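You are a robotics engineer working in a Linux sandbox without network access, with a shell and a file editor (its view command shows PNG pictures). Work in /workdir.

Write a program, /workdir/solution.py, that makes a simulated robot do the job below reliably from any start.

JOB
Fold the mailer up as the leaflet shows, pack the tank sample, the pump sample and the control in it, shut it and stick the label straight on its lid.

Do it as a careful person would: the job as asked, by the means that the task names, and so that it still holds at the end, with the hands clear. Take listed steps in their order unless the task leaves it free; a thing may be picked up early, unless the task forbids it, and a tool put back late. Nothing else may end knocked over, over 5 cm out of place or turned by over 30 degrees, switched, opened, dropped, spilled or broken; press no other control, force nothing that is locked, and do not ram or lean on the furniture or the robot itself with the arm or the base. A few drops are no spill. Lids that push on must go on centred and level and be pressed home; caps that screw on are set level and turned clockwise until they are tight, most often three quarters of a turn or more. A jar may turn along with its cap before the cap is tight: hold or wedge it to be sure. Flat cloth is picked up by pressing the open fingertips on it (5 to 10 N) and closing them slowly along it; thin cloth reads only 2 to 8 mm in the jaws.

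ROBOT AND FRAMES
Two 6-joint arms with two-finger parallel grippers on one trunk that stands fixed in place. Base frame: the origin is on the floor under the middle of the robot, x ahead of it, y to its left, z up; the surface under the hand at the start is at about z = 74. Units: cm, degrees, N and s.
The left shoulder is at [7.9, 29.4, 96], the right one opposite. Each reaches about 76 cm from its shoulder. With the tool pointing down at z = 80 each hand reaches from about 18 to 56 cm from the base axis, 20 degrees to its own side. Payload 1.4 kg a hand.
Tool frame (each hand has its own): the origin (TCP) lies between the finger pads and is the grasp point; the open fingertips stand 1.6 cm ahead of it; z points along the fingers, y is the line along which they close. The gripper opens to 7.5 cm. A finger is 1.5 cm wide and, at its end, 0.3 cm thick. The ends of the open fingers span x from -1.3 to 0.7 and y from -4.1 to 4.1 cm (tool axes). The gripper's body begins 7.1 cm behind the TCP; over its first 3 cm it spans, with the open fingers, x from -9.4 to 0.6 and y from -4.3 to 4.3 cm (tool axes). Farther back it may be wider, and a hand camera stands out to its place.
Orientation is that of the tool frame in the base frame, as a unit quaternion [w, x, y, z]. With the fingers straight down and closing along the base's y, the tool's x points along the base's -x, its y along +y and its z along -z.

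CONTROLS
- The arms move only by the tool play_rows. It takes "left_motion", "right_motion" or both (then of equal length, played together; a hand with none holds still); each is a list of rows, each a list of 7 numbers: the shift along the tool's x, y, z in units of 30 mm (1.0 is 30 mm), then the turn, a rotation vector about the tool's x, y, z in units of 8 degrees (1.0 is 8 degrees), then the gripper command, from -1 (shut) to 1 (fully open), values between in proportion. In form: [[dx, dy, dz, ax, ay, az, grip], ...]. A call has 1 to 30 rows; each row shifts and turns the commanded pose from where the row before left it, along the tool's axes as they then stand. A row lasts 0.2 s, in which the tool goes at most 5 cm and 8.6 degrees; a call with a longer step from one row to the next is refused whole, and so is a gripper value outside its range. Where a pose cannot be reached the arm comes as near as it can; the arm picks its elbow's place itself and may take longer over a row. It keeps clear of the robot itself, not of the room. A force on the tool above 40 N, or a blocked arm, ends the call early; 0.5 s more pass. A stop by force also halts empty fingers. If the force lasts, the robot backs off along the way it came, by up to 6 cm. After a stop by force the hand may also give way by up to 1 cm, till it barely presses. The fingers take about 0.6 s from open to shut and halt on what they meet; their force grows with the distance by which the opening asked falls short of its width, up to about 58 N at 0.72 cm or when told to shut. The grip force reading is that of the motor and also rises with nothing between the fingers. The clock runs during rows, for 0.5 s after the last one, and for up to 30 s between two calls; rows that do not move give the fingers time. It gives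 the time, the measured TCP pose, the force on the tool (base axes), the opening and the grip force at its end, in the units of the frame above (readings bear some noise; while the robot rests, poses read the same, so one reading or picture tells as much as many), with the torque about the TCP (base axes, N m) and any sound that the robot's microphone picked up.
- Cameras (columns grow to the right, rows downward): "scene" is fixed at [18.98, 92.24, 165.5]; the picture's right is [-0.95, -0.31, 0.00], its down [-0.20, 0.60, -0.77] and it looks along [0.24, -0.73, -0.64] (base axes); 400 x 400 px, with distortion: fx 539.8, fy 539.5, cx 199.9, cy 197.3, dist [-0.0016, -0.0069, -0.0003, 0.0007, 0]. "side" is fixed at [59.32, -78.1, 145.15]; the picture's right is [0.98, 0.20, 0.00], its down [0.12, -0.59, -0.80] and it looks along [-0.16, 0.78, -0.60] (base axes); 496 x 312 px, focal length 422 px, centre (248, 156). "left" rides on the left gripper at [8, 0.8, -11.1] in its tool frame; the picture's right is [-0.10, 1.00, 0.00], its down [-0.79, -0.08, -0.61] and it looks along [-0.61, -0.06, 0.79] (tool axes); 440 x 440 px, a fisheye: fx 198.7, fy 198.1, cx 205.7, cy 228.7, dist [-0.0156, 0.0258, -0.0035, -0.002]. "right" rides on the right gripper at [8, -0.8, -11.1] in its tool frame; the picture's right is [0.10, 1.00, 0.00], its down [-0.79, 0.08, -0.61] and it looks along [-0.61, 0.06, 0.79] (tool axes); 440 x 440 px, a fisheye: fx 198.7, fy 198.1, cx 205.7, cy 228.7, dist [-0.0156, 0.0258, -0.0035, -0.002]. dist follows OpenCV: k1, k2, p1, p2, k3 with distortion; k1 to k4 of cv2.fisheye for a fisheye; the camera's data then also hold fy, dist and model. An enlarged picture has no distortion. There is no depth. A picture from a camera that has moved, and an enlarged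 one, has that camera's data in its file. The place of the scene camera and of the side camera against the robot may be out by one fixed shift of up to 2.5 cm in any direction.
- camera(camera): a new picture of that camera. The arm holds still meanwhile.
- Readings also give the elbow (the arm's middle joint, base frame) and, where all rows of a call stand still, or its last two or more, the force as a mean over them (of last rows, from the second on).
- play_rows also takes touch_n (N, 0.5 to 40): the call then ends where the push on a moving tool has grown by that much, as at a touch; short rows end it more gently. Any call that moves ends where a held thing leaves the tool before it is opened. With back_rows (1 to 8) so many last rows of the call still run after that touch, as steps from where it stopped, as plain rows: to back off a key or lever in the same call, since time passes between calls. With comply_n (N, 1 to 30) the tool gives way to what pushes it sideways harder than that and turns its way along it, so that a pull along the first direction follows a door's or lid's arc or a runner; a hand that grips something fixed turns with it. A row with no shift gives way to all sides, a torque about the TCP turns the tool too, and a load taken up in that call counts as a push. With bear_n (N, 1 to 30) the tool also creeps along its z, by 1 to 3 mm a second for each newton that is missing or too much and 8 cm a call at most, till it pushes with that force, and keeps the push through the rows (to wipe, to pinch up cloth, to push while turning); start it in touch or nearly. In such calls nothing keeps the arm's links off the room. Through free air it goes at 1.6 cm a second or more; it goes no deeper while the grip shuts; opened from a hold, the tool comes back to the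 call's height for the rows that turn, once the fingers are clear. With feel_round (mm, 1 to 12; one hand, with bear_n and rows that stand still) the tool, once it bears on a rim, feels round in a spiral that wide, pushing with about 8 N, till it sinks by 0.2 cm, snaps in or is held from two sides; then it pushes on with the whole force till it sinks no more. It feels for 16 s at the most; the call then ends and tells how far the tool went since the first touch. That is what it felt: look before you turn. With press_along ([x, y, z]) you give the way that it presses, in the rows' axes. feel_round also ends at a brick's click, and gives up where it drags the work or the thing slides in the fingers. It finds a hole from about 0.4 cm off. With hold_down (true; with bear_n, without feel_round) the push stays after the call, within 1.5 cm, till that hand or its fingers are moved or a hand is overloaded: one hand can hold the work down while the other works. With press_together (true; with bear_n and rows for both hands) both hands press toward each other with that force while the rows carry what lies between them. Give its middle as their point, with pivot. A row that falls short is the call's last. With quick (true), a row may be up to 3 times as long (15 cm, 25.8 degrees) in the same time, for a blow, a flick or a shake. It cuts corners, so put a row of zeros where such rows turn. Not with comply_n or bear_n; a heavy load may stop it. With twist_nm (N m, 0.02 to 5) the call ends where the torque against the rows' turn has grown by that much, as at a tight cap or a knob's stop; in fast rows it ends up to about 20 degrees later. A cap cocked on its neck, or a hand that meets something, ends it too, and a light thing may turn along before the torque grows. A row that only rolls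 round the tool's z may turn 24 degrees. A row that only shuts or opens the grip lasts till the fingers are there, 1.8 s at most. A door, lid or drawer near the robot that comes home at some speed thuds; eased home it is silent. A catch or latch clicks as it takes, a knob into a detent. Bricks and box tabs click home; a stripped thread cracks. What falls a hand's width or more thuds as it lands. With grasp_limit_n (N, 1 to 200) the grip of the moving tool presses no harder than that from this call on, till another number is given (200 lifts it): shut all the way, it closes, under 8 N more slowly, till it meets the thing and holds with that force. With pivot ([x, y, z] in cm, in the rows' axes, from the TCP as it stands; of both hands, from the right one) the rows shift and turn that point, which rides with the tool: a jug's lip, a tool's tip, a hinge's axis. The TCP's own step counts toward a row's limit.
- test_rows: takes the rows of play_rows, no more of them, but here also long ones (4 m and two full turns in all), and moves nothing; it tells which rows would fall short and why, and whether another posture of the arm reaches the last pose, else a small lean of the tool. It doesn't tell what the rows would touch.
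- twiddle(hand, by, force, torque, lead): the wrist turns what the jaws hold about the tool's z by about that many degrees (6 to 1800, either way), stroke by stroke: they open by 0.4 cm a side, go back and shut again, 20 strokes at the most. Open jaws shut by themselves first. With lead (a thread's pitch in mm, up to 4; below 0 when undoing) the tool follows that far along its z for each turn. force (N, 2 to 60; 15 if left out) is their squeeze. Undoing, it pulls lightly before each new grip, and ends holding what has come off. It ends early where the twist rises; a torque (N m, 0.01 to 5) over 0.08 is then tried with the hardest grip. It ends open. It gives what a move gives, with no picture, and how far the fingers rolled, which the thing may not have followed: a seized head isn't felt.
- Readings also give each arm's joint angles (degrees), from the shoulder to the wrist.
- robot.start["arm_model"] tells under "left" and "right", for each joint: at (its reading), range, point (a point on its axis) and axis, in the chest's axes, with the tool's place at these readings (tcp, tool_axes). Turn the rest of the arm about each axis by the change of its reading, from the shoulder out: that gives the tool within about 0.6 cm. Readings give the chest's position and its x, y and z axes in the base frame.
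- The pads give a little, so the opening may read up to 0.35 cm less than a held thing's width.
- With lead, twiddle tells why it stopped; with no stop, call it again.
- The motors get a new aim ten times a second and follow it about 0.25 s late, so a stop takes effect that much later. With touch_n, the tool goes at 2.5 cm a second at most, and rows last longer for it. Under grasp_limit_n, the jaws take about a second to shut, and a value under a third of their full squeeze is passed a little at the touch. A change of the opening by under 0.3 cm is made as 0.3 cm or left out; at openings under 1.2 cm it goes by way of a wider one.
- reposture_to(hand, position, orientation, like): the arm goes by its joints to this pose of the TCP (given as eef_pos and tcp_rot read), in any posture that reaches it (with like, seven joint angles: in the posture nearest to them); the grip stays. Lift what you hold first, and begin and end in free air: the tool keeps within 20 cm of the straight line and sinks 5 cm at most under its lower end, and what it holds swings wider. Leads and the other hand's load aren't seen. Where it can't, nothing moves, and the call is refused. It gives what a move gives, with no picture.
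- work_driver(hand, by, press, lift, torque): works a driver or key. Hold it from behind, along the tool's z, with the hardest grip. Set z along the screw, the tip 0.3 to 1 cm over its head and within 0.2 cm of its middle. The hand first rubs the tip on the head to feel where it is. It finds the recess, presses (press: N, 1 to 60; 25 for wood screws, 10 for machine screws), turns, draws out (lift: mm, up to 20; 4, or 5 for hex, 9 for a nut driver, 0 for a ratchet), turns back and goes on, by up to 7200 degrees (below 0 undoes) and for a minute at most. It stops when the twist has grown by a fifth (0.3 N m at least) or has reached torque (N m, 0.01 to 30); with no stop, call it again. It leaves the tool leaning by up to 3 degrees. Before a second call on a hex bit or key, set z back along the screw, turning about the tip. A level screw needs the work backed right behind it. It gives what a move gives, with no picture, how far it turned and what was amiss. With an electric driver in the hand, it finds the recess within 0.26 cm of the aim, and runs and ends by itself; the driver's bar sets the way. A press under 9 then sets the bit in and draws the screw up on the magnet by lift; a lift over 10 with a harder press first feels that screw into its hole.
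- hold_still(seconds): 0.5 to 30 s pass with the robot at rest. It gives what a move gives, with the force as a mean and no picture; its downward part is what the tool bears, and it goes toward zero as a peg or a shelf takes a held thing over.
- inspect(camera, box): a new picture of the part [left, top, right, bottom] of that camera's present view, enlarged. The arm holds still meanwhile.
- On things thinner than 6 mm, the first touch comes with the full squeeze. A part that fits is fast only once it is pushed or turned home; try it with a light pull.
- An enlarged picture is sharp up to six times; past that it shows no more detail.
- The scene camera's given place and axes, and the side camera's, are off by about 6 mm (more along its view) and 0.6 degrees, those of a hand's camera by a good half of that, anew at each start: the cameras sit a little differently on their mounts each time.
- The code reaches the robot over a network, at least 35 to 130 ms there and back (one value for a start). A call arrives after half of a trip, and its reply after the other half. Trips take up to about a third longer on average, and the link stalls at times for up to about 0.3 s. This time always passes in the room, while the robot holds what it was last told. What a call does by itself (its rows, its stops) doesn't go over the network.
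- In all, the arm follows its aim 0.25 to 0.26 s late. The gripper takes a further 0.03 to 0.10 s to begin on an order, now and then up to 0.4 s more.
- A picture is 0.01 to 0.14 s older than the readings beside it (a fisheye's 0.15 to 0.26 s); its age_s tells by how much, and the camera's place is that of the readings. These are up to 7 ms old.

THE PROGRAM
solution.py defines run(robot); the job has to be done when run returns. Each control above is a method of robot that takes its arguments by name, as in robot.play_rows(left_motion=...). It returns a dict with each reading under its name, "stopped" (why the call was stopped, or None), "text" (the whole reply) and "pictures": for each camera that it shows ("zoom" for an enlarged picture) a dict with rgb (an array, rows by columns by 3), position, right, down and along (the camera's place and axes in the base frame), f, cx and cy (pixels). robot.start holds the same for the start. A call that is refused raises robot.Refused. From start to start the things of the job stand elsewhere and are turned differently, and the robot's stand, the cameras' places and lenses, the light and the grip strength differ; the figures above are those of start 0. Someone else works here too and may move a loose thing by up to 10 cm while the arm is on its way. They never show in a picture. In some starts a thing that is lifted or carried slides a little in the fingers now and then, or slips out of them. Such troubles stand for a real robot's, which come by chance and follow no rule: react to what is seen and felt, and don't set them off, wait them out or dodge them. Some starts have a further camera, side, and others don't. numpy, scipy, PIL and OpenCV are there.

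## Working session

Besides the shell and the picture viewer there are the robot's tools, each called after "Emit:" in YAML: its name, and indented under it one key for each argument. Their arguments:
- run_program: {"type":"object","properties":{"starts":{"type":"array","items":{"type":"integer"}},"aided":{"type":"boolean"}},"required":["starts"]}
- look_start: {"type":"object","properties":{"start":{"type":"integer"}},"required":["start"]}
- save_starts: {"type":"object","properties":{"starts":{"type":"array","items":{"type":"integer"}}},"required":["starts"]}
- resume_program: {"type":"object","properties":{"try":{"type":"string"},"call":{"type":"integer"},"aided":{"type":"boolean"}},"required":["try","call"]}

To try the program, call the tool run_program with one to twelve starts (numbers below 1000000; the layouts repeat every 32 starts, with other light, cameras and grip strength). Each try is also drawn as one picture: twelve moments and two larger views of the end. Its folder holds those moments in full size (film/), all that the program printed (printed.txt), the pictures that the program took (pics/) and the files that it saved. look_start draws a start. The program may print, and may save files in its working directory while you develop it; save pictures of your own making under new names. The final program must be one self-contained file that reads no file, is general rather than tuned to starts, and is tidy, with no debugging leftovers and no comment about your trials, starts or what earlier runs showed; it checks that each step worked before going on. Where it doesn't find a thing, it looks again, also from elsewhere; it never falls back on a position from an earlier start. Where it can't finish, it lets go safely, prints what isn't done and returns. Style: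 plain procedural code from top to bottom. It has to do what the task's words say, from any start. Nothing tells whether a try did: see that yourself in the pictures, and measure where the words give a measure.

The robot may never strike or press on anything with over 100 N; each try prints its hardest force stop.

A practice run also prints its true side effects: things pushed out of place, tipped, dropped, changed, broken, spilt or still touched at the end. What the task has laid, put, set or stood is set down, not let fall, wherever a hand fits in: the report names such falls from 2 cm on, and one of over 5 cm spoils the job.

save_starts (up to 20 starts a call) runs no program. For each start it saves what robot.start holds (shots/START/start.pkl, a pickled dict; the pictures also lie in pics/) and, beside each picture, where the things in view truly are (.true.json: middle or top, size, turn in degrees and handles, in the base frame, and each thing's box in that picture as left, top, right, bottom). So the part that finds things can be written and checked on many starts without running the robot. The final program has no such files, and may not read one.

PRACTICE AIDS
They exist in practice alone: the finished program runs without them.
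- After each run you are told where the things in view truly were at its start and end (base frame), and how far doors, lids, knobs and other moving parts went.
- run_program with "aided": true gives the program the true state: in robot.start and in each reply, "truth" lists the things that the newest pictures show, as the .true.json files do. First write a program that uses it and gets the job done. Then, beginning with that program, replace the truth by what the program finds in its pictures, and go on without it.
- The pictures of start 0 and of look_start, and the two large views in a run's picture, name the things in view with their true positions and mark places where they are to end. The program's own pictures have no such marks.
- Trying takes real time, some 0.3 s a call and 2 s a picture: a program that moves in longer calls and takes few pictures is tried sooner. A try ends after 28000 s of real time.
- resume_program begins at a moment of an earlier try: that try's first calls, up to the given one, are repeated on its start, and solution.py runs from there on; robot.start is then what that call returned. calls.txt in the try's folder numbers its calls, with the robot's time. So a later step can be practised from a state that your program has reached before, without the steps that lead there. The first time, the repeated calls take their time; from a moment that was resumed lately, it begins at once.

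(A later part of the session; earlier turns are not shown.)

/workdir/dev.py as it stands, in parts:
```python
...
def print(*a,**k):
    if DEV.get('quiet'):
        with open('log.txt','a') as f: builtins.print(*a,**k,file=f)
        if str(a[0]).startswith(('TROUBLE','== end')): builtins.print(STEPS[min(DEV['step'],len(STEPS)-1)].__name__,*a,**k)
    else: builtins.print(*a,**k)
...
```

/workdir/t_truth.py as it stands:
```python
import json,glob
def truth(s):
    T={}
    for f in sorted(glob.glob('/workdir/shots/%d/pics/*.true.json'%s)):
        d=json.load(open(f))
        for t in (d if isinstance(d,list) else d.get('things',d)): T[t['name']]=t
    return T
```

```bash
cd /workdir && cat src/c_survey.py src/d_sight.py src/d_things.py
```

```text
# ---------------------------------------------------------------- finding the blank

def blue_score(rgb):
    """1 where a picture shows blue card, -1 where it shows something else, 0 where it is too dark to tell."""
    f = cv2.GaussianBlur(rgb.astype(np.float32), (0, 0), 0.8)
    tint = (f[..., 2] - f[..., 0]) / (f[..., 2] + f[..., 0] + 20)
    score = np.clip((tint - 0.13) / 0.06, -1, 1)
    return np.where((score < 0) & (f.max(2) < 55), 0, score).astype(np.float32)


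def table_map(view, image, z=TABLE):
    """An image of a view laid onto a level plane: rows along x from 0, columns along y from -60, 0.5 cm apart."""
    x, y = np.mgrid[0:100:0.5, -60:70:0.5]
    points = np.column_stack([x.ravel(), y.ravel(), np.full(x.size, z)])
    u = project(view, points)
    seen = in_picture(view, u) & ((points - view['p']) @ view['R'][:, 2] > 0)
    return (sample(image, u) * seen).reshape(x.shape).astype(np.float32)


def search_blank(views, yaws):
    """The pose at which the blank's shape fits the blue in the views best, and the share of it that they show."""
    blue = np.clip(sum(table_map(view, blue_score(view['rgb'])) for view in views), -1, 1)
    half = np.array([p for run_ in OUTLINE for p in run_])
    outline = np.vstack([half, half[::-1] * (-1, 1)])
    best = (-np.inf, None)
    for yaw in yaws:
        shape = np.zeros((121, 121), np.float32)
        cv2.fillPoly(shape, [np.int32(np.round((outline @ spin(UP, yaw)[:2, :2].T * 2 + 60)[:, ::-1]))], 1)
        scores = cv2.filter2D(blue, -1, 2 * shape - cv2.dilate(shape, np.ones((9, 9))), borderType=cv2.BORDER_CONSTANT)
        i, j = np.unravel_index(np.argmax(scores), scores.shape)
        if scores[i, j] / shape.sum() > best[0]:
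            best = scores[i, j] / shape.sum(), vec(i / 2, j / 2 - 60, wrap(yaw))
    return best[1], best[0]


def aimed_at_blank(view):
    """The view moved over the table till the blank shows where it is taken to lie."""
    seen, _ = search_blank([view], K['pose'][2] + np.arange(-12, 13, 3))
    (a, A), (b, B) = frame_of(seen), frame_of(K['pose'])
    return dict(view, p=b + B @ A.T @ (view['p'] - a), R=B @ A.T @ view['R'])


def within_reach(hand, p, R, room=6):
    """The place nearest to p, toward the hand's shoulder, at which the tool can stand like this."""
    toward = unit(vec(14, 30 * SIDE[hand], p[2]) - p)
    return next((p + toward * d for d in range(0, 30, 2) if slack(hand, p + toward * d, R) > room), None)


def parking(hand, swing=None):
    """The stop at which a hand waits, with its arm swung out to the side by so many degrees."""
    out, foot = spin(UP, SIDE[hand] * (K['swing'][hand] if swing is None else swing)), vec(8, 29.5 * SIDE[hand], 98)
    return foot + out @ vec(18, 10.5 * SIDE[hand], 0), out @ tool(-UP, (-1, 0.3 * SIDE[hand], 0)), OPEN


def best_swing(hand):
    """The swing at which a waiting arm hides least of the table from the fixed cameras."""
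    table = np.mgrid[28:64:4.0, -30:35:4.0, TABLE:TABLE + 7:6.0].reshape(3, -1).T

    def shown(swing):
        arms = arm_balls(hand, posture(hand, *parking(hand, swing)[:2])[0], OPEN, 1)
        return sum(share_shown(dict(aim_of(camera), arms=arms), table) for camera in K['fixed']) - 0.001 * swing

    return max((0, 25, 50, 75), key=shown)


def park(*hands):
    for hand in hands:
        if np.linalg.norm(K['goal'][hand][0] - parking(hand)[0]) > 1:
            travel(hand, parking(hand), rest=1)


def way_out(hand):
    """Stops by which a hand that is high over the table goes to wait."""
    return [parking(hand, swing) for swing in np.linspace(0, K['swing'][hand], 3)]


# Stands of a hand over the blank: the fingers' lean ahead and inward, the camera's azimuth and the height.
STANDS = ((0.1, 0.1, 170, 17), (0.7, 0.1, 180, 13), (0.5, 0.7, 130, 13), (0, 0.9, 90, 13), (0, 0.1, 95, 13), (0.3, 0.4, 215, 13))


def survey(hand, stands):
    """Look at the flat blank from several sides, to learn where the hand truly is."""
    side, views, count = SIDE[hand], [], len(K['sights'])
    follow(hand, way_out(hand)[::-1])
    for ahead, inward, azimuth, height in stands:
        R = tool((ahead, -side * inward, -1), (cos(azimuth), side * sin(azimuth), 0))
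        p = within_reach(hand, 0.6 * place(0, 3, 0) + 0.4 * vec(43, 0, TABLE) + vec(-3, 3 * side, height), R)
        if p is None or not move(hand, p, R, OPEN, rest=1):
            continue
        views.append(look(hand))
        if sight_blank(aimed_at_blank(views[-1]), (16, 10, 6, 3, 2)):
            calibrate()
    if len(views) > 3:
        K['tips'][hand] = fingertip_shift(views)
        calibrate()
    follow(hand, way_out(hand), rest=1)
    need(len(K['sights']) - count >= 0.6 * len(stands), f'the {hand} camera does not make out the blank')


def overview(hand):
    """A hand's view from high over its own side of the table."""
    travel(hand, (vec(38, 25 * SIDE[hand], 96), tool((0.35, 0, -1), (-1, 0, 0)), OPEN), rest=1)
    return look(hand)


def calibrate_on_blank():
    """Find the flat blank, and use it to bring both arms and the fixed cameras into one frame."""
    K.update(sights=[], tips={}, error={hand: ERROR_MEAN.copy() for hand in HANDS}, swing={hand: best_swing(hand) for hand in HANDS})
    for hand in HANDS:
        resume_from_reading(hand)
    play({hand: way_out(hand) for hand in HANDS}, rest=1)
    views = fixed_views()
    K['pose'], share = search_blank(views, np.arange(0, 360, 4))
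    if share < 0.7:
        K['pose'], share = search_blank(views + [overview(hand) for hand in HANDS], np.arange(0, 360, 4))
        park(*HANDS)
    need(share > 0.4, 'the blank is not in view')
    for hand, stands in (('left', STANDS[1:]), ('right', STANDS), ('left', STANDS[:1])):
        survey(hand, stands)
    need(max(sight['misfit'] for sight in K['sights']) < 5, 'the blank did not lie still')
    for camera in list(K['fixed']):
        view = look(camera, place(0, 5, 0), 60)
        fitted, _, count = fit_camera_to_blank(aimed_at_blank(view), K['pose'], (10, 6, 3, 2), 0.03)
        K['fixed'][camera] = np.r_[fitted['p'] - view['p'], rotvec(fitted['R'] @ view['R'].T)]
        if count < 50:
            del K['fixed'][camera]


# ---------------------------------------------------------------- seeing the folded mailer

def rim(outline, spacing):
    """Points along a panel's outline, each with the way along it and the way outward."""
    corners, rows = np.array(outline, float), []
    for a, b in zip(corners, np.roll(corners, -1, 0)):
        d, count = unit(b - a), int(np.linalg.norm(b - a) / spacing) + 1
        out = vec(d[1], -d[0]) * np.sign(vec(d[1], -d[0]) @ (a - corners.mean(0)))
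        rows += [[(*(a + (b - a) * k / count), 0), (*d, 0), (*out, 0)] for k in range(count)]
    return np.array(rows)


COARSE_RIMS = {name: rim(panel[3], 2.5)[:, 0] for name, panel in PANELS.items()}
FINE_RIMS = {name: rim(panel[3], 0.5) for name, panel in PANELS.items()}


def face_toward(view, origin, axes):
    """The origin of that face of a panel which a camera sees."""
    return origin + axes[:, 2] * CARD / 2 * np.sign((view['p'] - origin) @ axes[:, 2])


def silhouette(view, frames):
    mask = np.zeros(view['rgb'].shape[:2], np.uint8)
    rims = [face_toward(view, origin, axes) + COARSE_RIMS[name] @ axes.T for name, (origin, axes) in frames.items()]
    pixels = np.int32(np.clip(project(view, np.vstack(rims)), -2000, 2000) * 16)
    for part in np.split(pixels, np.cumsum([len(points) for points in rims])[:-1]):
        cv2.fillPoly(mask, [part], 1, shift=4)
    return mask


def unhidden(view, blocks=()):
    """The pixels of a view that neither the arms nor the given blocks cover."""
    h, w = view['rgb'].shape[:2]
    mask = in_picture(view, np.mgrid[:w, :h].T.reshape(-1, 2)).reshape(h, w).astype(np.uint8)
    for *centre, radius in view['arms']:
        ray = centre - view['p']
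        distance = np.linalg.norm(ray)
        if distance > radius + 2 and ray @ view['R'][:, 2] > 0.1 * distance:
            u, v = unit(cross(ray, view['R'][:, 0] + 0.1)), unit(cross(ray, cross(ray, view['R'][:, 0] + 0.1)))
            ring = [centre + (radius + 0.02 + 0.005 * distance) * (u * cos(a) + v * sin(a)) for a in range(0, 360, 36)]
            cv2.fillPoly(mask, [np.int32(np.clip(project(view, ring), -2000, 2000))], 0)
    for origin, axes, low, high in blocks:
        corners = origin + np.array(np.meshgrid(*zip(low - 0.4, high + 0.4))).reshape(3, -1).T @ axes.T
        if ((corners - view['p']) @ view['R'][:, 2]).min() > 0:
            cv2.fillConvexPoly(mask, cv2.convexHull(np.int32(np.clip(project(view, corners), -2000, 2000))), 0)
    return mask


def tint_of(rgb):
    f = cv2.GaussianBlur(rgb.astype(np.float32), (0, 0), 0.7)
    return (f[..., 2] - f[..., 0]) / (f[..., 2] + f[..., 0] + 20)


def prepared(view):
    """A view with what the fit needs. Its score is the area (cm2) of a pixel, counted for blue card and against all else."""
    free, tint = unhidden(view, standing_things()), tint_of(view['rgb'])
    near = (cv2.dilate(silhouette(view, panel_frames(K['pose'], K['folds'])), np.ones((61, 61))) > 0) & (free > 0)
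    plain = tint[near & (tint < 0.17)]
    limit = np.clip(np.median(plain) if len(plain) else 0, -0.1, 0.08) * 0.55 + 0.16
    size = np.linalg.norm(place(0, 0, 3) - view['p']) / view['f'][0]
    return dict(view, free=free, blue=blueness(view['rgb']), card=np.clip((tint - limit) / 0.07, -1, 1), size=size,
                score=np.clip((tint - limit) / 0.07, -1, 1) * free * np.float32(size ** 2))


def overlap(views, frames):
    return sum(float(view['score'][silhouette(view, frames) > 0].sum()) for view in views)


def edge_marks(view, frames, reach):
    """Points of the panels on the silhouette's edge, and where the picture shows that edge."""
    mask, marks = silhouette(view, frames), []
    for name, (origin, axes) in frames.items():
        local = FINE_RIMS[name][:, 0] + FINE_RIMS[name][:, 1] * 0.1 + (face_toward(view, origin, axes) - origin) @ axes
        u, n = picture_normals(view, origin + local @ axes.T, FINE_RIMS[name][:, 1] @ axes.T, FINE_RIMS[name][:, 2] @ axes.T)
        edge = in_picture(view, u) & (sample(mask, u + 1.8 * n) + sample(mask, u + 4 * n) == 0) & (sample(mask, u - 3 * n) > 0)
        if edge.any():
            found, fall, _ = find_steps(view['blue'], u[edge], n[edge], reach)
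            good = (fall > 6) & (sample(view['card'], found - 2.5 * n[edge]) > 0.3) & (sample(view['card'], found + 3 * n[edge]) < 0)
            good &= sample(view['free'], found + 2 * n[edge]) * sample(view['free'], found - n[edge]) > 0
            marks.append((view, name, local[edge][good], found[good], n[edge][good]))
    return marks


def fit_mailer(views, doubts, shift_doubt=0.6):
    """Fit the mailer's pose and the angles of some creases (name: doubt in degrees) to views.

    Returns the share of the expected blue that the views show."""
    views, names = [prepared(view) for view in views], list(doubts)
    guess = np.r_[K['pose'], [K['folds'].get(name, 0.0) for name in names]]
    spread = np.r_[shift_doubt, shift_doubt, 4 * shift_doubt, [doubts[name] for name in names]]

    def frames_at(x):
        return panel_frames(x[:3], {**K['folds'], **dict(zip(names, x[3:]))})

    def worth(x):
        return overlap(views, frames_at(x)) - 0.6 * (((x - guess) / spread) ** 2).sum()

    def misfit(x, marks):
        frames = frames_at(x)
        return np.concatenate([((project(view, frames[name][0] + local @ frames[name][1].T) - found) * n).sum(1) * view['size'] / 0.3
                               for view, name, local, found, n in marks] + [(x - guess) / spread * 0.5])

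    x = guess.copy()
    for trials in (np.linspace(-2.5, 2.5, 11), np.linspace(-1, 1, 7), np.linspace(-0.3, 0.3, 5)):
        for step in np.diag(spread):
            x = max((x + k * step for k in trials), key=worth)
    for reach in (0.7, 0.45, 0.3):
        marks = [mark for view in views for mark in edge_marks(view, frames_at(x), float(np.clip(round(reach / view['size']), 2, 9)))]
        fit = least_squares(misfit, x, args=(marks,), loss='cauchy', f_scale=0.6, x_scale=spread, diff_step=None, max_nfev=8)
        x = fit.x
    K['pose'] = x[:3]
    K['folds'].update(zip(names, x[3:]))
    masks = [silhouette(view, frames_at(x)) > 0 for view in views]
    shown = sum((view['score'][mask] > 0).sum() for view, mask in zip(views, masks))
    return shown / max(1, sum(view['free'][mask].sum() for view, mask in zip(views, masks)))


def peek(hand):
    """Take a free hand to where its camera has the mailer in view."""
    side = SIDE[hand]
    R = tool((0.25, -0.35 * side, -1), (-1, 0.8 * side, 0))
    travel(hand, (within_reach(hand, place(0, 0, 18) + vec(-5, 15 * side, 0), R), R, OPEN), rest=1)


def refit(*free_hands, **doubts):
    """Look where the mailer is now, and at the creases named (with _ for a space). It may have been moved a good way.

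    A free hand goes to look if the cameras show too little of it."""
    doubts = {name.replace('_', ' '): doubt for name, doubt in doubts.items()}
    pose, folds, points = K['pose'], dict(K['folds']), mailer_balls()[:, :3]
    if free_hands and sum(showing(points).values()) < 0.7:
        peek(free_hands[0])
    views = views_of(points)
    for shift_doubt in (0.8, 4.0, 6.0):
        K['pose'], K['folds'] = pose, dict(folds)
        if shift_doubt > 5:
            for hand in free_hands[:1]:
                peek(hand)
            views = fixed_views() + [look(hand) for hand in HANDS if hand in showing(points)]
        if views and shift_doubt > 1:
            fit_mailer(views, {}, shift_doubt)
        if views and fit_mailer(views, doubts, 0.8) > 0.86:
            return
    K['pose'], K['folds'] = pose, folds
    raise Trouble('the mailer does not look as it should')


# ---------------------------------------------------------------- seeing the jars and the label

JARS = ('tank sample', 'pump sample', 'control')
CAP = JAR_HEIGHT - 0.45
LABEL_HALF = vec(3.0, 4.0)


def cap_colour(rgb, name):
    """How much each pixel has the colour of a jar's cap (yellow, red or green), from 0 to 1."""
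    f = cv2.GaussianBlur(rgb.astype(np.float32), (0, 0), 0.7)
    r, g, b = np.moveaxis(f / (f.sum(2, keepdims=True) + 15), 2, 0)
    strength = (np.minimum(g - b, 0.42 - 3 * np.abs(r - g - 0.09)) / 0.25, (r - np.maximum(g, b)) / 0.36, (g - np.maximum(r, b)) / 0.15)
    return np.clip(strength[JARS.index(name)], 0, 1)


def best_place(views, images, z, shape, near=None, radius=0.0):
    """Where on a level a shape fits the views' images best: the place, and the mean fit in the views that show it."""
    fits, shares = [], []
    for view, image in zip(views, images):
        seen = table_map(view, view['open'], z)
        shares.append(np.clip(cv2.filter2D(seen, -1, np.abs(shape) / np.abs(shape).sum()) * 3 - 1.8, 0, 1))
        fits.append(cv2.filter2D(table_map(view, image, z) * seen, -1, shape) * shares[-1])
    fit = sum(fits) / (np.maximum(sum(shares), 1) + 0.25)
    x, y = np.mgrid[0:100:0.5, -60:70:0.5]
    fit[(x < 15) | (x > 85)] = -1
    if near is not None:
        fit[np.hypot(x - near[0], y - near[1]) > radius] = -1
    k = np.unravel_index(np.argmax(fit), fit.shape)
    return vec(x[k], y[k]), fit[k]


def uncovered(view):
    return view if 'open' in view else dict(view, open=unhidden(view).astype(np.float32))


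def find_jar(views, name, near=None, radius=0.0, foot=0.0):
    """Where a jar stands, with its foot so far over the table; None if the views do not show it."""
    views, z = [uncovered(view) for view in views], TABLE + foot + CAP
    images = [cap_colour(view['rgb'], name) for view in views]
    r = np.hypot(*np.mgrid[-4:4.1:0.5, -4:4.1:0.5])
    disc, ring = r < 1.6, (r > 2.6) & (r < 3.6)
    spot, fit = best_place(views, images, z, np.float32(disc / disc.sum() - 1.3 * ring / ring.sum()), near, radius)
    if fit < 0.42:
        return None
    offsets, middles = np.mgrid[-3.4:3.5:0.1, -3.4:3.5:0.1].reshape(2, -1).T, []
    offsets = offsets[np.linalg.norm(offsets, axis=1) < 3.4]
    for view, image in zip(views, images):
        u = project(view, np.column_stack([spot + offsets, np.full(len(offsets), z)]))
        colour = sample(image, u)
        cap = colour > (np.percentile(colour, 90) + np.percentile(colour, 20)) / 2
        if np.percentile(colour, 90) > 0.5 and 800 < cap.sum() < 2200:
            whole = sample(view['open'], u[cap]).mean()
            middles.append((spot + offsets[cap].mean(0), (whole ** 8 + 0.01) / np.linalg.norm(view['p'] - vec(*spot, z)) ** 3))
    return np.average([m for m, _ in middles], 0, [w for _, w in middles]) if middles else spot


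def whiteness(view, size):
    """How white each pixel is, with print filled in; a pixel is so many cm wide."""
    f = cv2.GaussianBlur(view['rgb'].min(2).astype(np.float32), (0, 0), 0.6)
    return cv2.morphologyEx(f / np.percentile(f, 99.5), cv2.MORPH_CLOSE, np.ones((2 * int(0.35 / size) + 1,) * 2))


def pixel_size(view, point):
    return np.linalg.norm(point - view['p']) / view['f'][0]


def search_label(views, near=None, radius=0.0):
    """Poses at which something white lies on something dark like the label on its feeder, the likeliest first."""
    images = [np.clip(whiteness(view, 0.17), 0.25, 1) for view in views]
    grid, found = np.mgrid[-11:11.1:0.5, -11:11.1:0.5].transpose(1, 2, 0), []
    for yaw in range(-170, -9, 10):
        x, y = np.moveaxis(grid @ spin(UP, yaw)[:2, :2], 2, 0)
        white = (np.abs(x) < 2.8) & (np.abs(y) < 3.8)
        dark = (np.abs(x) < 5.4) & (y > -0.8) & (y < 9.3) & ((np.abs(x) > 3.5) | (y > 4.5))
        rim_ = (np.abs(x) < 4.4) & (np.abs(y) < 5.4) & ((np.abs(x) > 3.3) | (np.abs(y) > 4.3))
        shape = white / white.sum() - 0.7 * dark / dark.sum() - 0.5 * rim_ / rim_.sum()
        spot, fit = best_place(views, images, TABLE + FEEDER_HEIGHT, np.float32(shape), near, radius)
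        found.append((fit, (*spot, yaw)))
    return [vec(*pose) for fit, pose in sorted(found, reverse=True)[:6] if fit > 0.18]


def fit_label(views, origin, axes, spread):
    """Fit the label's frame to its edges, within a spread of shifts and turns along its own axes.

    Returns the frame and the share of the unhidden edge that was found."""
    edge = rim([(-3, -4), (3, -4), (3, 4), (-3, 4)], 0.25)
    edge = edge[(np.abs(edge[:, 0, :2]) < LABEL_HALF - 0.3).any(1)]
    views, spread, x = [dict(uncovered(view), white=whiteness(view, pixel_size(view, origin))) for view in views], np.array(spread, float), np.zeros(6)

    def frame_at(x):
        return origin + axes @ x[:3], axes @ turn(np.radians(x[3:]))

    def misfit(x, marks):
        p, A = frame_at(x)
        return np.concatenate([((project(view, p + local @ A.T) - found) * n).sum(1) * size / 0.15
                               for view, local, found, n, size in marks] + [x / spread * 0.5])

    for reach in (1.4, 0.8, 0.45, 0.25):
        (p, A), marks, shown = frame_at(x), [], 0
        for view in views:
            size = pixel_size(view, p)
            u, n = picture_normals(view, p + edge[:, 0] @ A.T, edge[:, 1] @ A.T, edge[:, 2] @ A.T)
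            found, fall, before = find_steps(view['white'], u, n, float(max(2, round(reach / size))))
            free = sample(view['open'], u) > 0.5
            good = free & (fall > 0.07) & (before > 0.45)
            marks.append((view, edge[good, 0], found[good], n[good], size))
            shown += free.sum()
        fit = least_squares(misfit, x, args=(marks,), loss='cauchy', f_scale=max(0.7, reach / 0.4), x_scale=spread)
        x = fit.x
    return *frame_at(x), (np.abs(fit.fun[:-6]) < 1).sum() / max(shown, 40)


def find_label(views, near=None, radius=0.0):
    """The label's pose on its feeder; None if the views do not show it."""
    views = [uncovered(view) for view in views]
    fits = [fit_label(views, origin + FEEDER_HEIGHT * UP, axes, (1, 1, 0.03, 0.1, 0.1, 10))
            for origin, axes in map(frame_of, search_label(views, near, radius))]
    p, A, share = max(fits, key=lambda fit: fit[2], default=(None, None, 0))
    return vec(p[0], p[1], np.degrees(np.arctan2(A[1, 0], A[0, 0]))) if share > 0.5 else None
```

```bash
cd /workdir && nproc && cat dry.py | cut -c1-220 && cat ed.py && cat lg.sh && python3 -c "
import t_truth
for s in range(32):
    t=t_truth.truth(s)
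    m=t['mailer'];l=t['label']
    print(s,[round(x) for x in m['centre'][:2]],round(m['yaw']),'|',[round(x) for x in l['centre'][:2]],round(l['yaw']),end='   ' if s%4<3 else '\n')
"
```

```text
2
# kinematic dry run of the whole job with vision replaced by the truth
import sys,glob,pickle,time
G={}
for f in sorted(glob.glob('/workdir/src/*.py')): exec(compile(open(f).read(),f,'exec'),G)
globals().update({k:v for k,v in G.items() if not k.startswith('__')})
from t_truth import truth
np.set_printoptions(precision=1,suppress=True,linewidth=200,formatter={'float':lambda x:'%g'%round(x+0.0,1)})
import os,traceback;NOSIDE=os.environ.get('NOSIDE')
class Fake:
    class Refused(Exception): pass
    def __init__(s,start):
        s.start=start;s.r={k:v for k,v in start.items() if k!='pictures'};s.r['t']=0;s.cmd={};s.log={};s.step='';s.calls=0;s.why={};s.pics=0
    def note(s,k,v,tag=''):
        d=s.log.setdefault(s.step,{})
        if v<d.get(k,99):
            d[k]=v
            if v<3: s.why[s.step,k]=tag+'/'.join('%s%d'%(f.name[:9],f.lineno) for f in traceback.extract_stack()[3:] if '/src/' in f.filename and f.name not in('call','play','follow','move','shift'))[-34:]
    def setp(s,h,p,R,w=None):
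        q,miss=inverse(h,p,R,reading(h)[2]);s.cmd[h]=(p,R)
        if miss>0.9 and os.environ.get('V') and 'v' not in s.log:
            s.log['v']={};print('MISS',h,p,np.degrees(reading(h)[2]),np.degrees(q),[(f.name,f.lineno) for f in traceback.extract_stack()[2:-4]])
        lim=K['arm'][h]['range'];s.note('slack',-10*miss if miss>0.9 else np.degrees(np.minimum(q-lim[:,0],lim[:,1]-q)).min(),'%s%d:'%(h[0],np.minimum(q-lim[:,0],lim[:,1]-q).argmin()))
        x,y,z,ww=Rotation.from_matrix(R).as_quat();a=np.zeros(7);a[JOINTS]=np.degrees(q)
        s.r.update({h+'_eef_pos':p,h+'_tcp_rot':[ww,x,y,z],h+'_joint angles':a});K['last']=s.r
        if w is not None: s.r[h+'_width']=max(w,3.5 if s.step in('x',) or K.get('jarmode') else 0.5)
    def play_rows(s,**a):
        s.calls+=1;n=len(a.get('left_motion') or a.get('right_motion'));s.r['t']+=0.2*n+0.7
        for i in range(n):
            for h in HANDS:
                if h+'_motion' in a:
                    r=np.array(a[h+'_motion'][i]);p,R=s.cmd.get(h) or reading(h)[:2]
                    s.setp(h,p+R@r[:3]*3,R@turn(np.radians(r[3:6]*8)),(r[6]+1)/2*7.5)
            if i%2==0 or i==n-1:
                B={h:arm_balls(h,reading(h)[2],width(h)) for h in HANDS}
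                for h in HANDS:
                    if K['label'] is not None and s.step!='stick_label': s.note('feeder',gap(B[h],[feeder_block()]))
                    if K['jars'] and not K.get('jarmode'): s.note('jars',gap(B[h],[jar_block(j) for j in K['jars'].values()]))
                    s.note('trunk',gap(B[h][12:],[TRUNK]))
                s.note('arms',gap_between(*B.values()))
        return dict(s.r,stopped=None,text='heard click' if a.get('grasp_limit_n')==10 else '')
    def reposture_to(s,**a): return dict(s.r,stopped=None,text='')
def dry(n,verbose=True):
    st=pickle.load(open(f'/workdir/shots/{n}/start.pkl','rb'));T=truth(n);rb=Fake(st);begin(rb);K['last']=rb.r
    P=vec(*T['mailer']['centre'][:2],T['mailer']['yaw']);K['pose']=P
    def pics(k): rb.pics+=k
    def fake_refit(*a,**k):
        pts=mailer_balls()[:,:3];s=sum(showing(pts).values())
        if a and s<0.7: peek(a[0]);s=sum(showing(pts).values());rb.peeks+=1
        rb.note('shown',s);pics(len(showing(pts)))
    rb.peeks=0
    if NOSIDE: del K['fixed']['side']
    G.update(look=lambda *a:pics(1),fixed_views=lambda *a:[pics(2)],refit=fake_refit,
      find_jar=lambda v,name,near=None,*a:(vec(*T[name]['centre'][:2]) if near is None else near[:2]),find_label=lambda *a:vec(*T['label']['centre'][:2],T['label']['yaw']),measure_label_grip=lambda g:g)
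    x,y=np.mgrid[0:100:0.5,-60:70:0.5];edge=mailer_balls()[:,0].min()-1
    ymax=max(37,max(T[j]['centre'][1] for j in JARS)+4)
    if 'white lead' in T: ymax=min(c[1] for c in T['white lead']['corners'])
    G['bare_table']=lambda v:cv2.distanceTransform(np.uint8((x>edge)&(x<edge+43+10*(y>24))&(y<ymax-3*(x>edge+30))),cv2.DIST_L2,3)/2
    moves=[]
    for nm in('clear_jars','pack_jar'):
        def wrapd(f):
            def g(*a):
                K['jarmode']=True
                try: return f(*a)
                finally: K['jarmode']=False
            return g
        G[nm]=wrapd(globals()[nm])
    G['carry_jar']=lambda a,b,*r:(moves.append('%s%s'%(K['load'][0],b)) if rb.step!='pack_jars' else 0,carry_jar(a,b,*r))[1]
    G['drag_blank']=lambda p:(drag_blank(p),moves.append('drag%s'%K['pose']))[0]
    sq=[]
    G['print']=lambda *a:sq.append('%s:%s%s'%(rb.step[:12],a[1][0],a[2]))
    K['swing']={h:best_swing(h) for h in HANDS};play({h:way_out(h) for h in HANDS});t0=time.time()
    try:
        for step in STEPS[1:]:
            rb.step=step.__name__;step()
    except Trouble as e: print('  TROUBLE',rb.step,e)
    print(n,' '.join('%s%s'%(k[0],v) for k,v in K.get('sites',{}).items()),*moves,'t=%d calls=%d pics=%d peeks=%d swing=%s cpu=%d'%(rb.r['t'],rb.calls,rb.pics,rb.peeks,list(K['swing'].values()),time.time()-t0))
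    lim=dict(shown=0.6,slack=3,feeder=0.7,jars=0.5,trunk=0.5,arms=-1.2)
    bad=['%s:%s=%.1f%s'%(s_[:14],k,v,'(%s)'%rb.why.get((s_,k)) if os.environ.get('V') else '') for s_,d in rb.log.items() for k,v in d.items() if v<lim[k]]
    if bad or sq: print('     ',*bad,'| squeeze' if sq else '',*sq)
if __name__=='__main__':
    for n in (map(int,sys.argv[1:]) if sys.argv[1:] else range(32)): dry(n)
def sub(f,*pairs):
    f='/workdir/'+f if '/' in f or f in('dev.py','dry.py') else __import__('glob').glob('/workdir/src/'+f+'*')[0]
    s=open(f).read()
    for a,b in zip(pairs[::2],pairs[1::2]):
        assert s.count(a)==1,(f,a,s.count(a))
        s=s.replace(a,b)
    open(f,'w').write(s)
def cut(f,start,end,new):
    """replace from start up to (not including) end"""
    f=__import__('glob').glob('/workdir/src/'+f+'*')[0];s=open(f).read()
    assert s.count(start)==1,(f,start,s.count(start))
    i=s.index(start);j=len(s) if end is None else s.index(end,i+1)
    open(f,'w').write(s[:i]+new+s[j:])
#!/bin/bash
# lg.sh run_start [from-pattern]
cat /workdir/runs/${1%_*}_start${1#*_}/log.txt | awk -v p="${2:-}" 'p=="" || $0 ~ p {f=1} f' | cut -c1-${3:-200}
0 [39, -1] -102 | [56, -28] -85   1 [51, -10] 74 | [56, -37] -83   2 [38, -2] -110 | [50, -28] -109   3 [52, 12] 130 | [57, -26] -109
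4 [48, -5] -124 | [62, -31] -90   5 [36, 17] -102 | [56, -17] -91   6 [41, 1] -109 | [53, -25] -93   7 [37, 2] -120 | [51, -35] -54
8 [48, -8] 123 | [59, -43] -63   9 [44, 3] -104 | [43, -28] -58   10 [36, -7] -107 | [53, -42] -89   11 [44, -3] -81 | [64, -25] -85
12 [43, 4] -119 | [58, -33] -64   13 [47, -6] -121 | [59, -32] -95   14 [51, 4] 103 | [38, -28] -77   15 [46, 2] 137 | [43, -32] -83
16 [44, -3] -113 | [58, -26] -108   17 [33, -4] -74 | [33, -34] -91   18 [39, 4] -80 | [50, -21] -106   19 [42, 12] -86 | [44, -22] -102
20 [47, 6] -83 | [68, -29] -77   21 [48, 8] 140 | [41, -24] -76   22 [32, 0] -104 | [47, -24] -87   23 [38, 16] -86 | [44, -21] -87
24 [37, 8] -88 | [52, -18] -122   25 [37, -4] -31 | [44, -27] -123   26 [48, 9] -168 | [48, -33] -70   27 [45, -6] -36 | [34, -24] -105
28 [36, 2] -56 | [43, -28] -81   29 [40, -7] -90 | [48, -36] -74   30 [47, 9] -73 | [62, -17] -85   31 [47, 11] -82 | [63, -11] -101
```

```bash
cd /workdir && sed -n 1,135p src/b_cam.py
```

```text
# ---------------------------------------------------------------- cameras

def view_of(picture):
    """A picture with its camera as a place and a matrix of the axes right, down and along."""
    u, _, v = np.linalg.svd(np.column_stack([picture['right'], picture['down'], picture['along']]))
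    return dict(rgb=picture['rgb'], p=np.array(picture['position'], float), R=u @ v,
                f=vec(picture['f'], picture.get('fy', picture['f'])), c=vec(picture['cx'], picture['cy']) - 0.5,
                fisheye=picture['dist'] if picture.get('model') == 'fisheye' else None)


def project(view, points):
    X = (np.atleast_2d(points) - view['p']) @ view['R']
    if view['fisheye'] is None:
        return X[:, :2] / np.maximum(X[:, 2:], 1e-3) * view['f'] + view['c']
    k = view['fisheye']
    r = np.hypot(X[:, 0], X[:, 1]) + 1e-9
    t = np.minimum(np.arctan2(r, X[:, 2]), 1.45)
    s = t * t
    return X[:, :2] * (t * (1 + s * (k[0] + s * (k[1] + s * (k[2] + s * k[3])))) / r)[:, None] * view['f'] + view['c']


def rays(view, pixels):
    m = (np.atleast_2d(pixels) - view['c']) / view['f']
    r = np.linalg.norm(m, axis=1) + 1e-9
    t = np.arctan(r)
    if view['fisheye'] is not None:
        k, t = view['fisheye'], r
        for _ in range(5):
            s = np.minimum(t * t, 2.1)
            t = r / (1 + s * (k[0] + s * (k[1] + s * (k[2] + s * k[3]))))
    return np.column_stack([m * (np.sin(t) / r)[:, None], np.cos(t)]) @ view['R'].T


def on_level(view, pixels, z):
    d = rays(view, pixels)
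    return view['p'] + d * ((z - view['p'][2]) / np.minimum(d[:, 2], -1e-3))[:, None]


def in_picture(view, pixels):
    h, w = view['rgb'].shape[:2]
    inside = (pixels[:, 0] > 3) & (pixels[:, 0] < w - 4) & (pixels[:, 1] > 3) & (pixels[:, 1] < h - 4)
    if view['fisheye'] is not None:
        inside &= np.linalg.norm((pixels - view['c']) / view['f'], axis=1) < 1.07
    return inside


def nudged(view, x):
    """The view with its camera shifted by x[:3] and turned by x[3:]."""
    return dict(view, p=view['p'] + x[:3], R=turn(x[3:]) @ view['R'])


def hand_view(hand, picture):
    """A hand camera's picture with the readings and the camera's given place in the tool frame."""
    view = view_of(picture)
    p, R, q = reading(hand)
    view.update(hand=hand, reading=(p, R, q), width=width(hand), mount=(R.T @ (view['p'] - p), R.T @ view['R']))
    return placed(view)


def placed(view, error=None):
    """A hand camera's view, put where the calibration says that the camera is."""
    e = K['error'][view['hand']] if error is None else error
    p, R = true_pose(view['hand'], *view['reading'], e)
    return dict(view, p=p + R @ (view['mount'][0] + e[18:21]), R=R @ turn(e[21:24]) @ view['mount'][1], tool=(p, R))


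def aim_of(camera):
    """A camera as it now stands, with an old picture."""
    view = K['cameras'][camera]
    return with_arms(placed(dict(view, reading=reading(camera))) if camera in HANDS else nudged(view, K['fixed'][camera]))


def look(camera, at=None, size=46.0):
    """A new view. A fixed camera's view can be enlarged to so many cm round a point."""
    if camera in HANDS:
        return with_arms(hand_view(camera, call('camera', camera=camera)['pictures'][camera]))
    whole, box = aim_of(camera), (0, 0, 0, 0)
    if at is not None:
        u, half = project(whole, at)[0], size / 2 * whole['f'][0] / np.linalg.norm(at - whole['p'])
        box = np.clip(np.r_[u - half, u + half], 0, np.tile(whole['rgb'].shape[1::-1], 2)).astype(int).tolist()
    if min(box[2] - box[0], box[3] - box[1]) > 20:
        picture = call('inspect', camera=camera, box=box)['pictures']['zoom']
    else:
        picture = call('camera', camera=camera)['pictures'][camera]
    return with_arms(nudged(view_of(picture), K['fixed'][camera]))


def with_arms(view):
    return dict(view, arms=np.vstack([arm_balls(hand, reading(hand)[2], width(hand), 1) for hand in HANDS]))


def share_shown(view, points):
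    """The share of some points that is in a view's picture and not behind an arm."""
    sights, balls, radii = points - view['p'], view['arms'][:, :3] - view['p'], view['arms'][:, 3]
    distances, ball_distances = np.linalg.norm(sights, axis=1)[:, None], np.linalg.norm(balls, axis=1)
    along = sights / distances @ balls.T
    behind = (ball_distances ** 2 - along ** 2 < radii ** 2) & (along > 0) & (along < distances) & (ball_distances > radii + 2)
    return (in_picture(view, project(view, points)) & ~behind.any(1)).mean()


def fixed_views(at=None, size=46.0):
    return [look(camera, at, size) for camera in K['fixed']]


def showing(points):
    """The cameras that show a good part of some points, each with its share. A hand that pushes is too bent to measure with."""
    cameras = list(K['fixed']) + [hand for hand in HANDS if not K['push'][hand].any() and hand != K['holder']]
    shares = {camera: share_shown(aim_of(camera), points) for camera in cameras}
    return {camera: share for camera, share in shares.items() if share > 0.25}


def views_of(points, margin=8.0):
    middle = (points.min(0) + points.max(0)) / 2
    return [look(camera, middle, 2 * np.linalg.norm(points - middle, axis=1).max() + margin) for camera in showing(points)]


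def blueness(rgb):
    f = rgb.astype(np.float32)
    return cv2.GaussianBlur(f[..., 2] - f[..., 0], (0, 0), 0.6)


def sample(image, pixels):
    return map_coordinates(image, [pixels[..., 1], pixels[..., 0]], order=1, mode='nearest')


def find_steps(image, pixels, normals, reach):
    """The strongest fall of the image along each normal: its place, its height and the value before it."""
    s = np.arange(-reach - 3, reach + 3.01, 0.5)
    profile = sample(image, pixels[:, None] + s[None, :, None] * normals[:, None])
    fall, s = (profile[:, :-4] - profile[:, 4:])[:, 4:-4], s[6:-6]
    k = np.clip(np.argmax(fall * (1 - 0.3 * (s / reach) ** 2), 1), 1, len(s) - 2)
    i = np.arange(len(pixels))
    a, b, c = fall[i, k - 1], fall[i, k], fall[i, k + 1]
```

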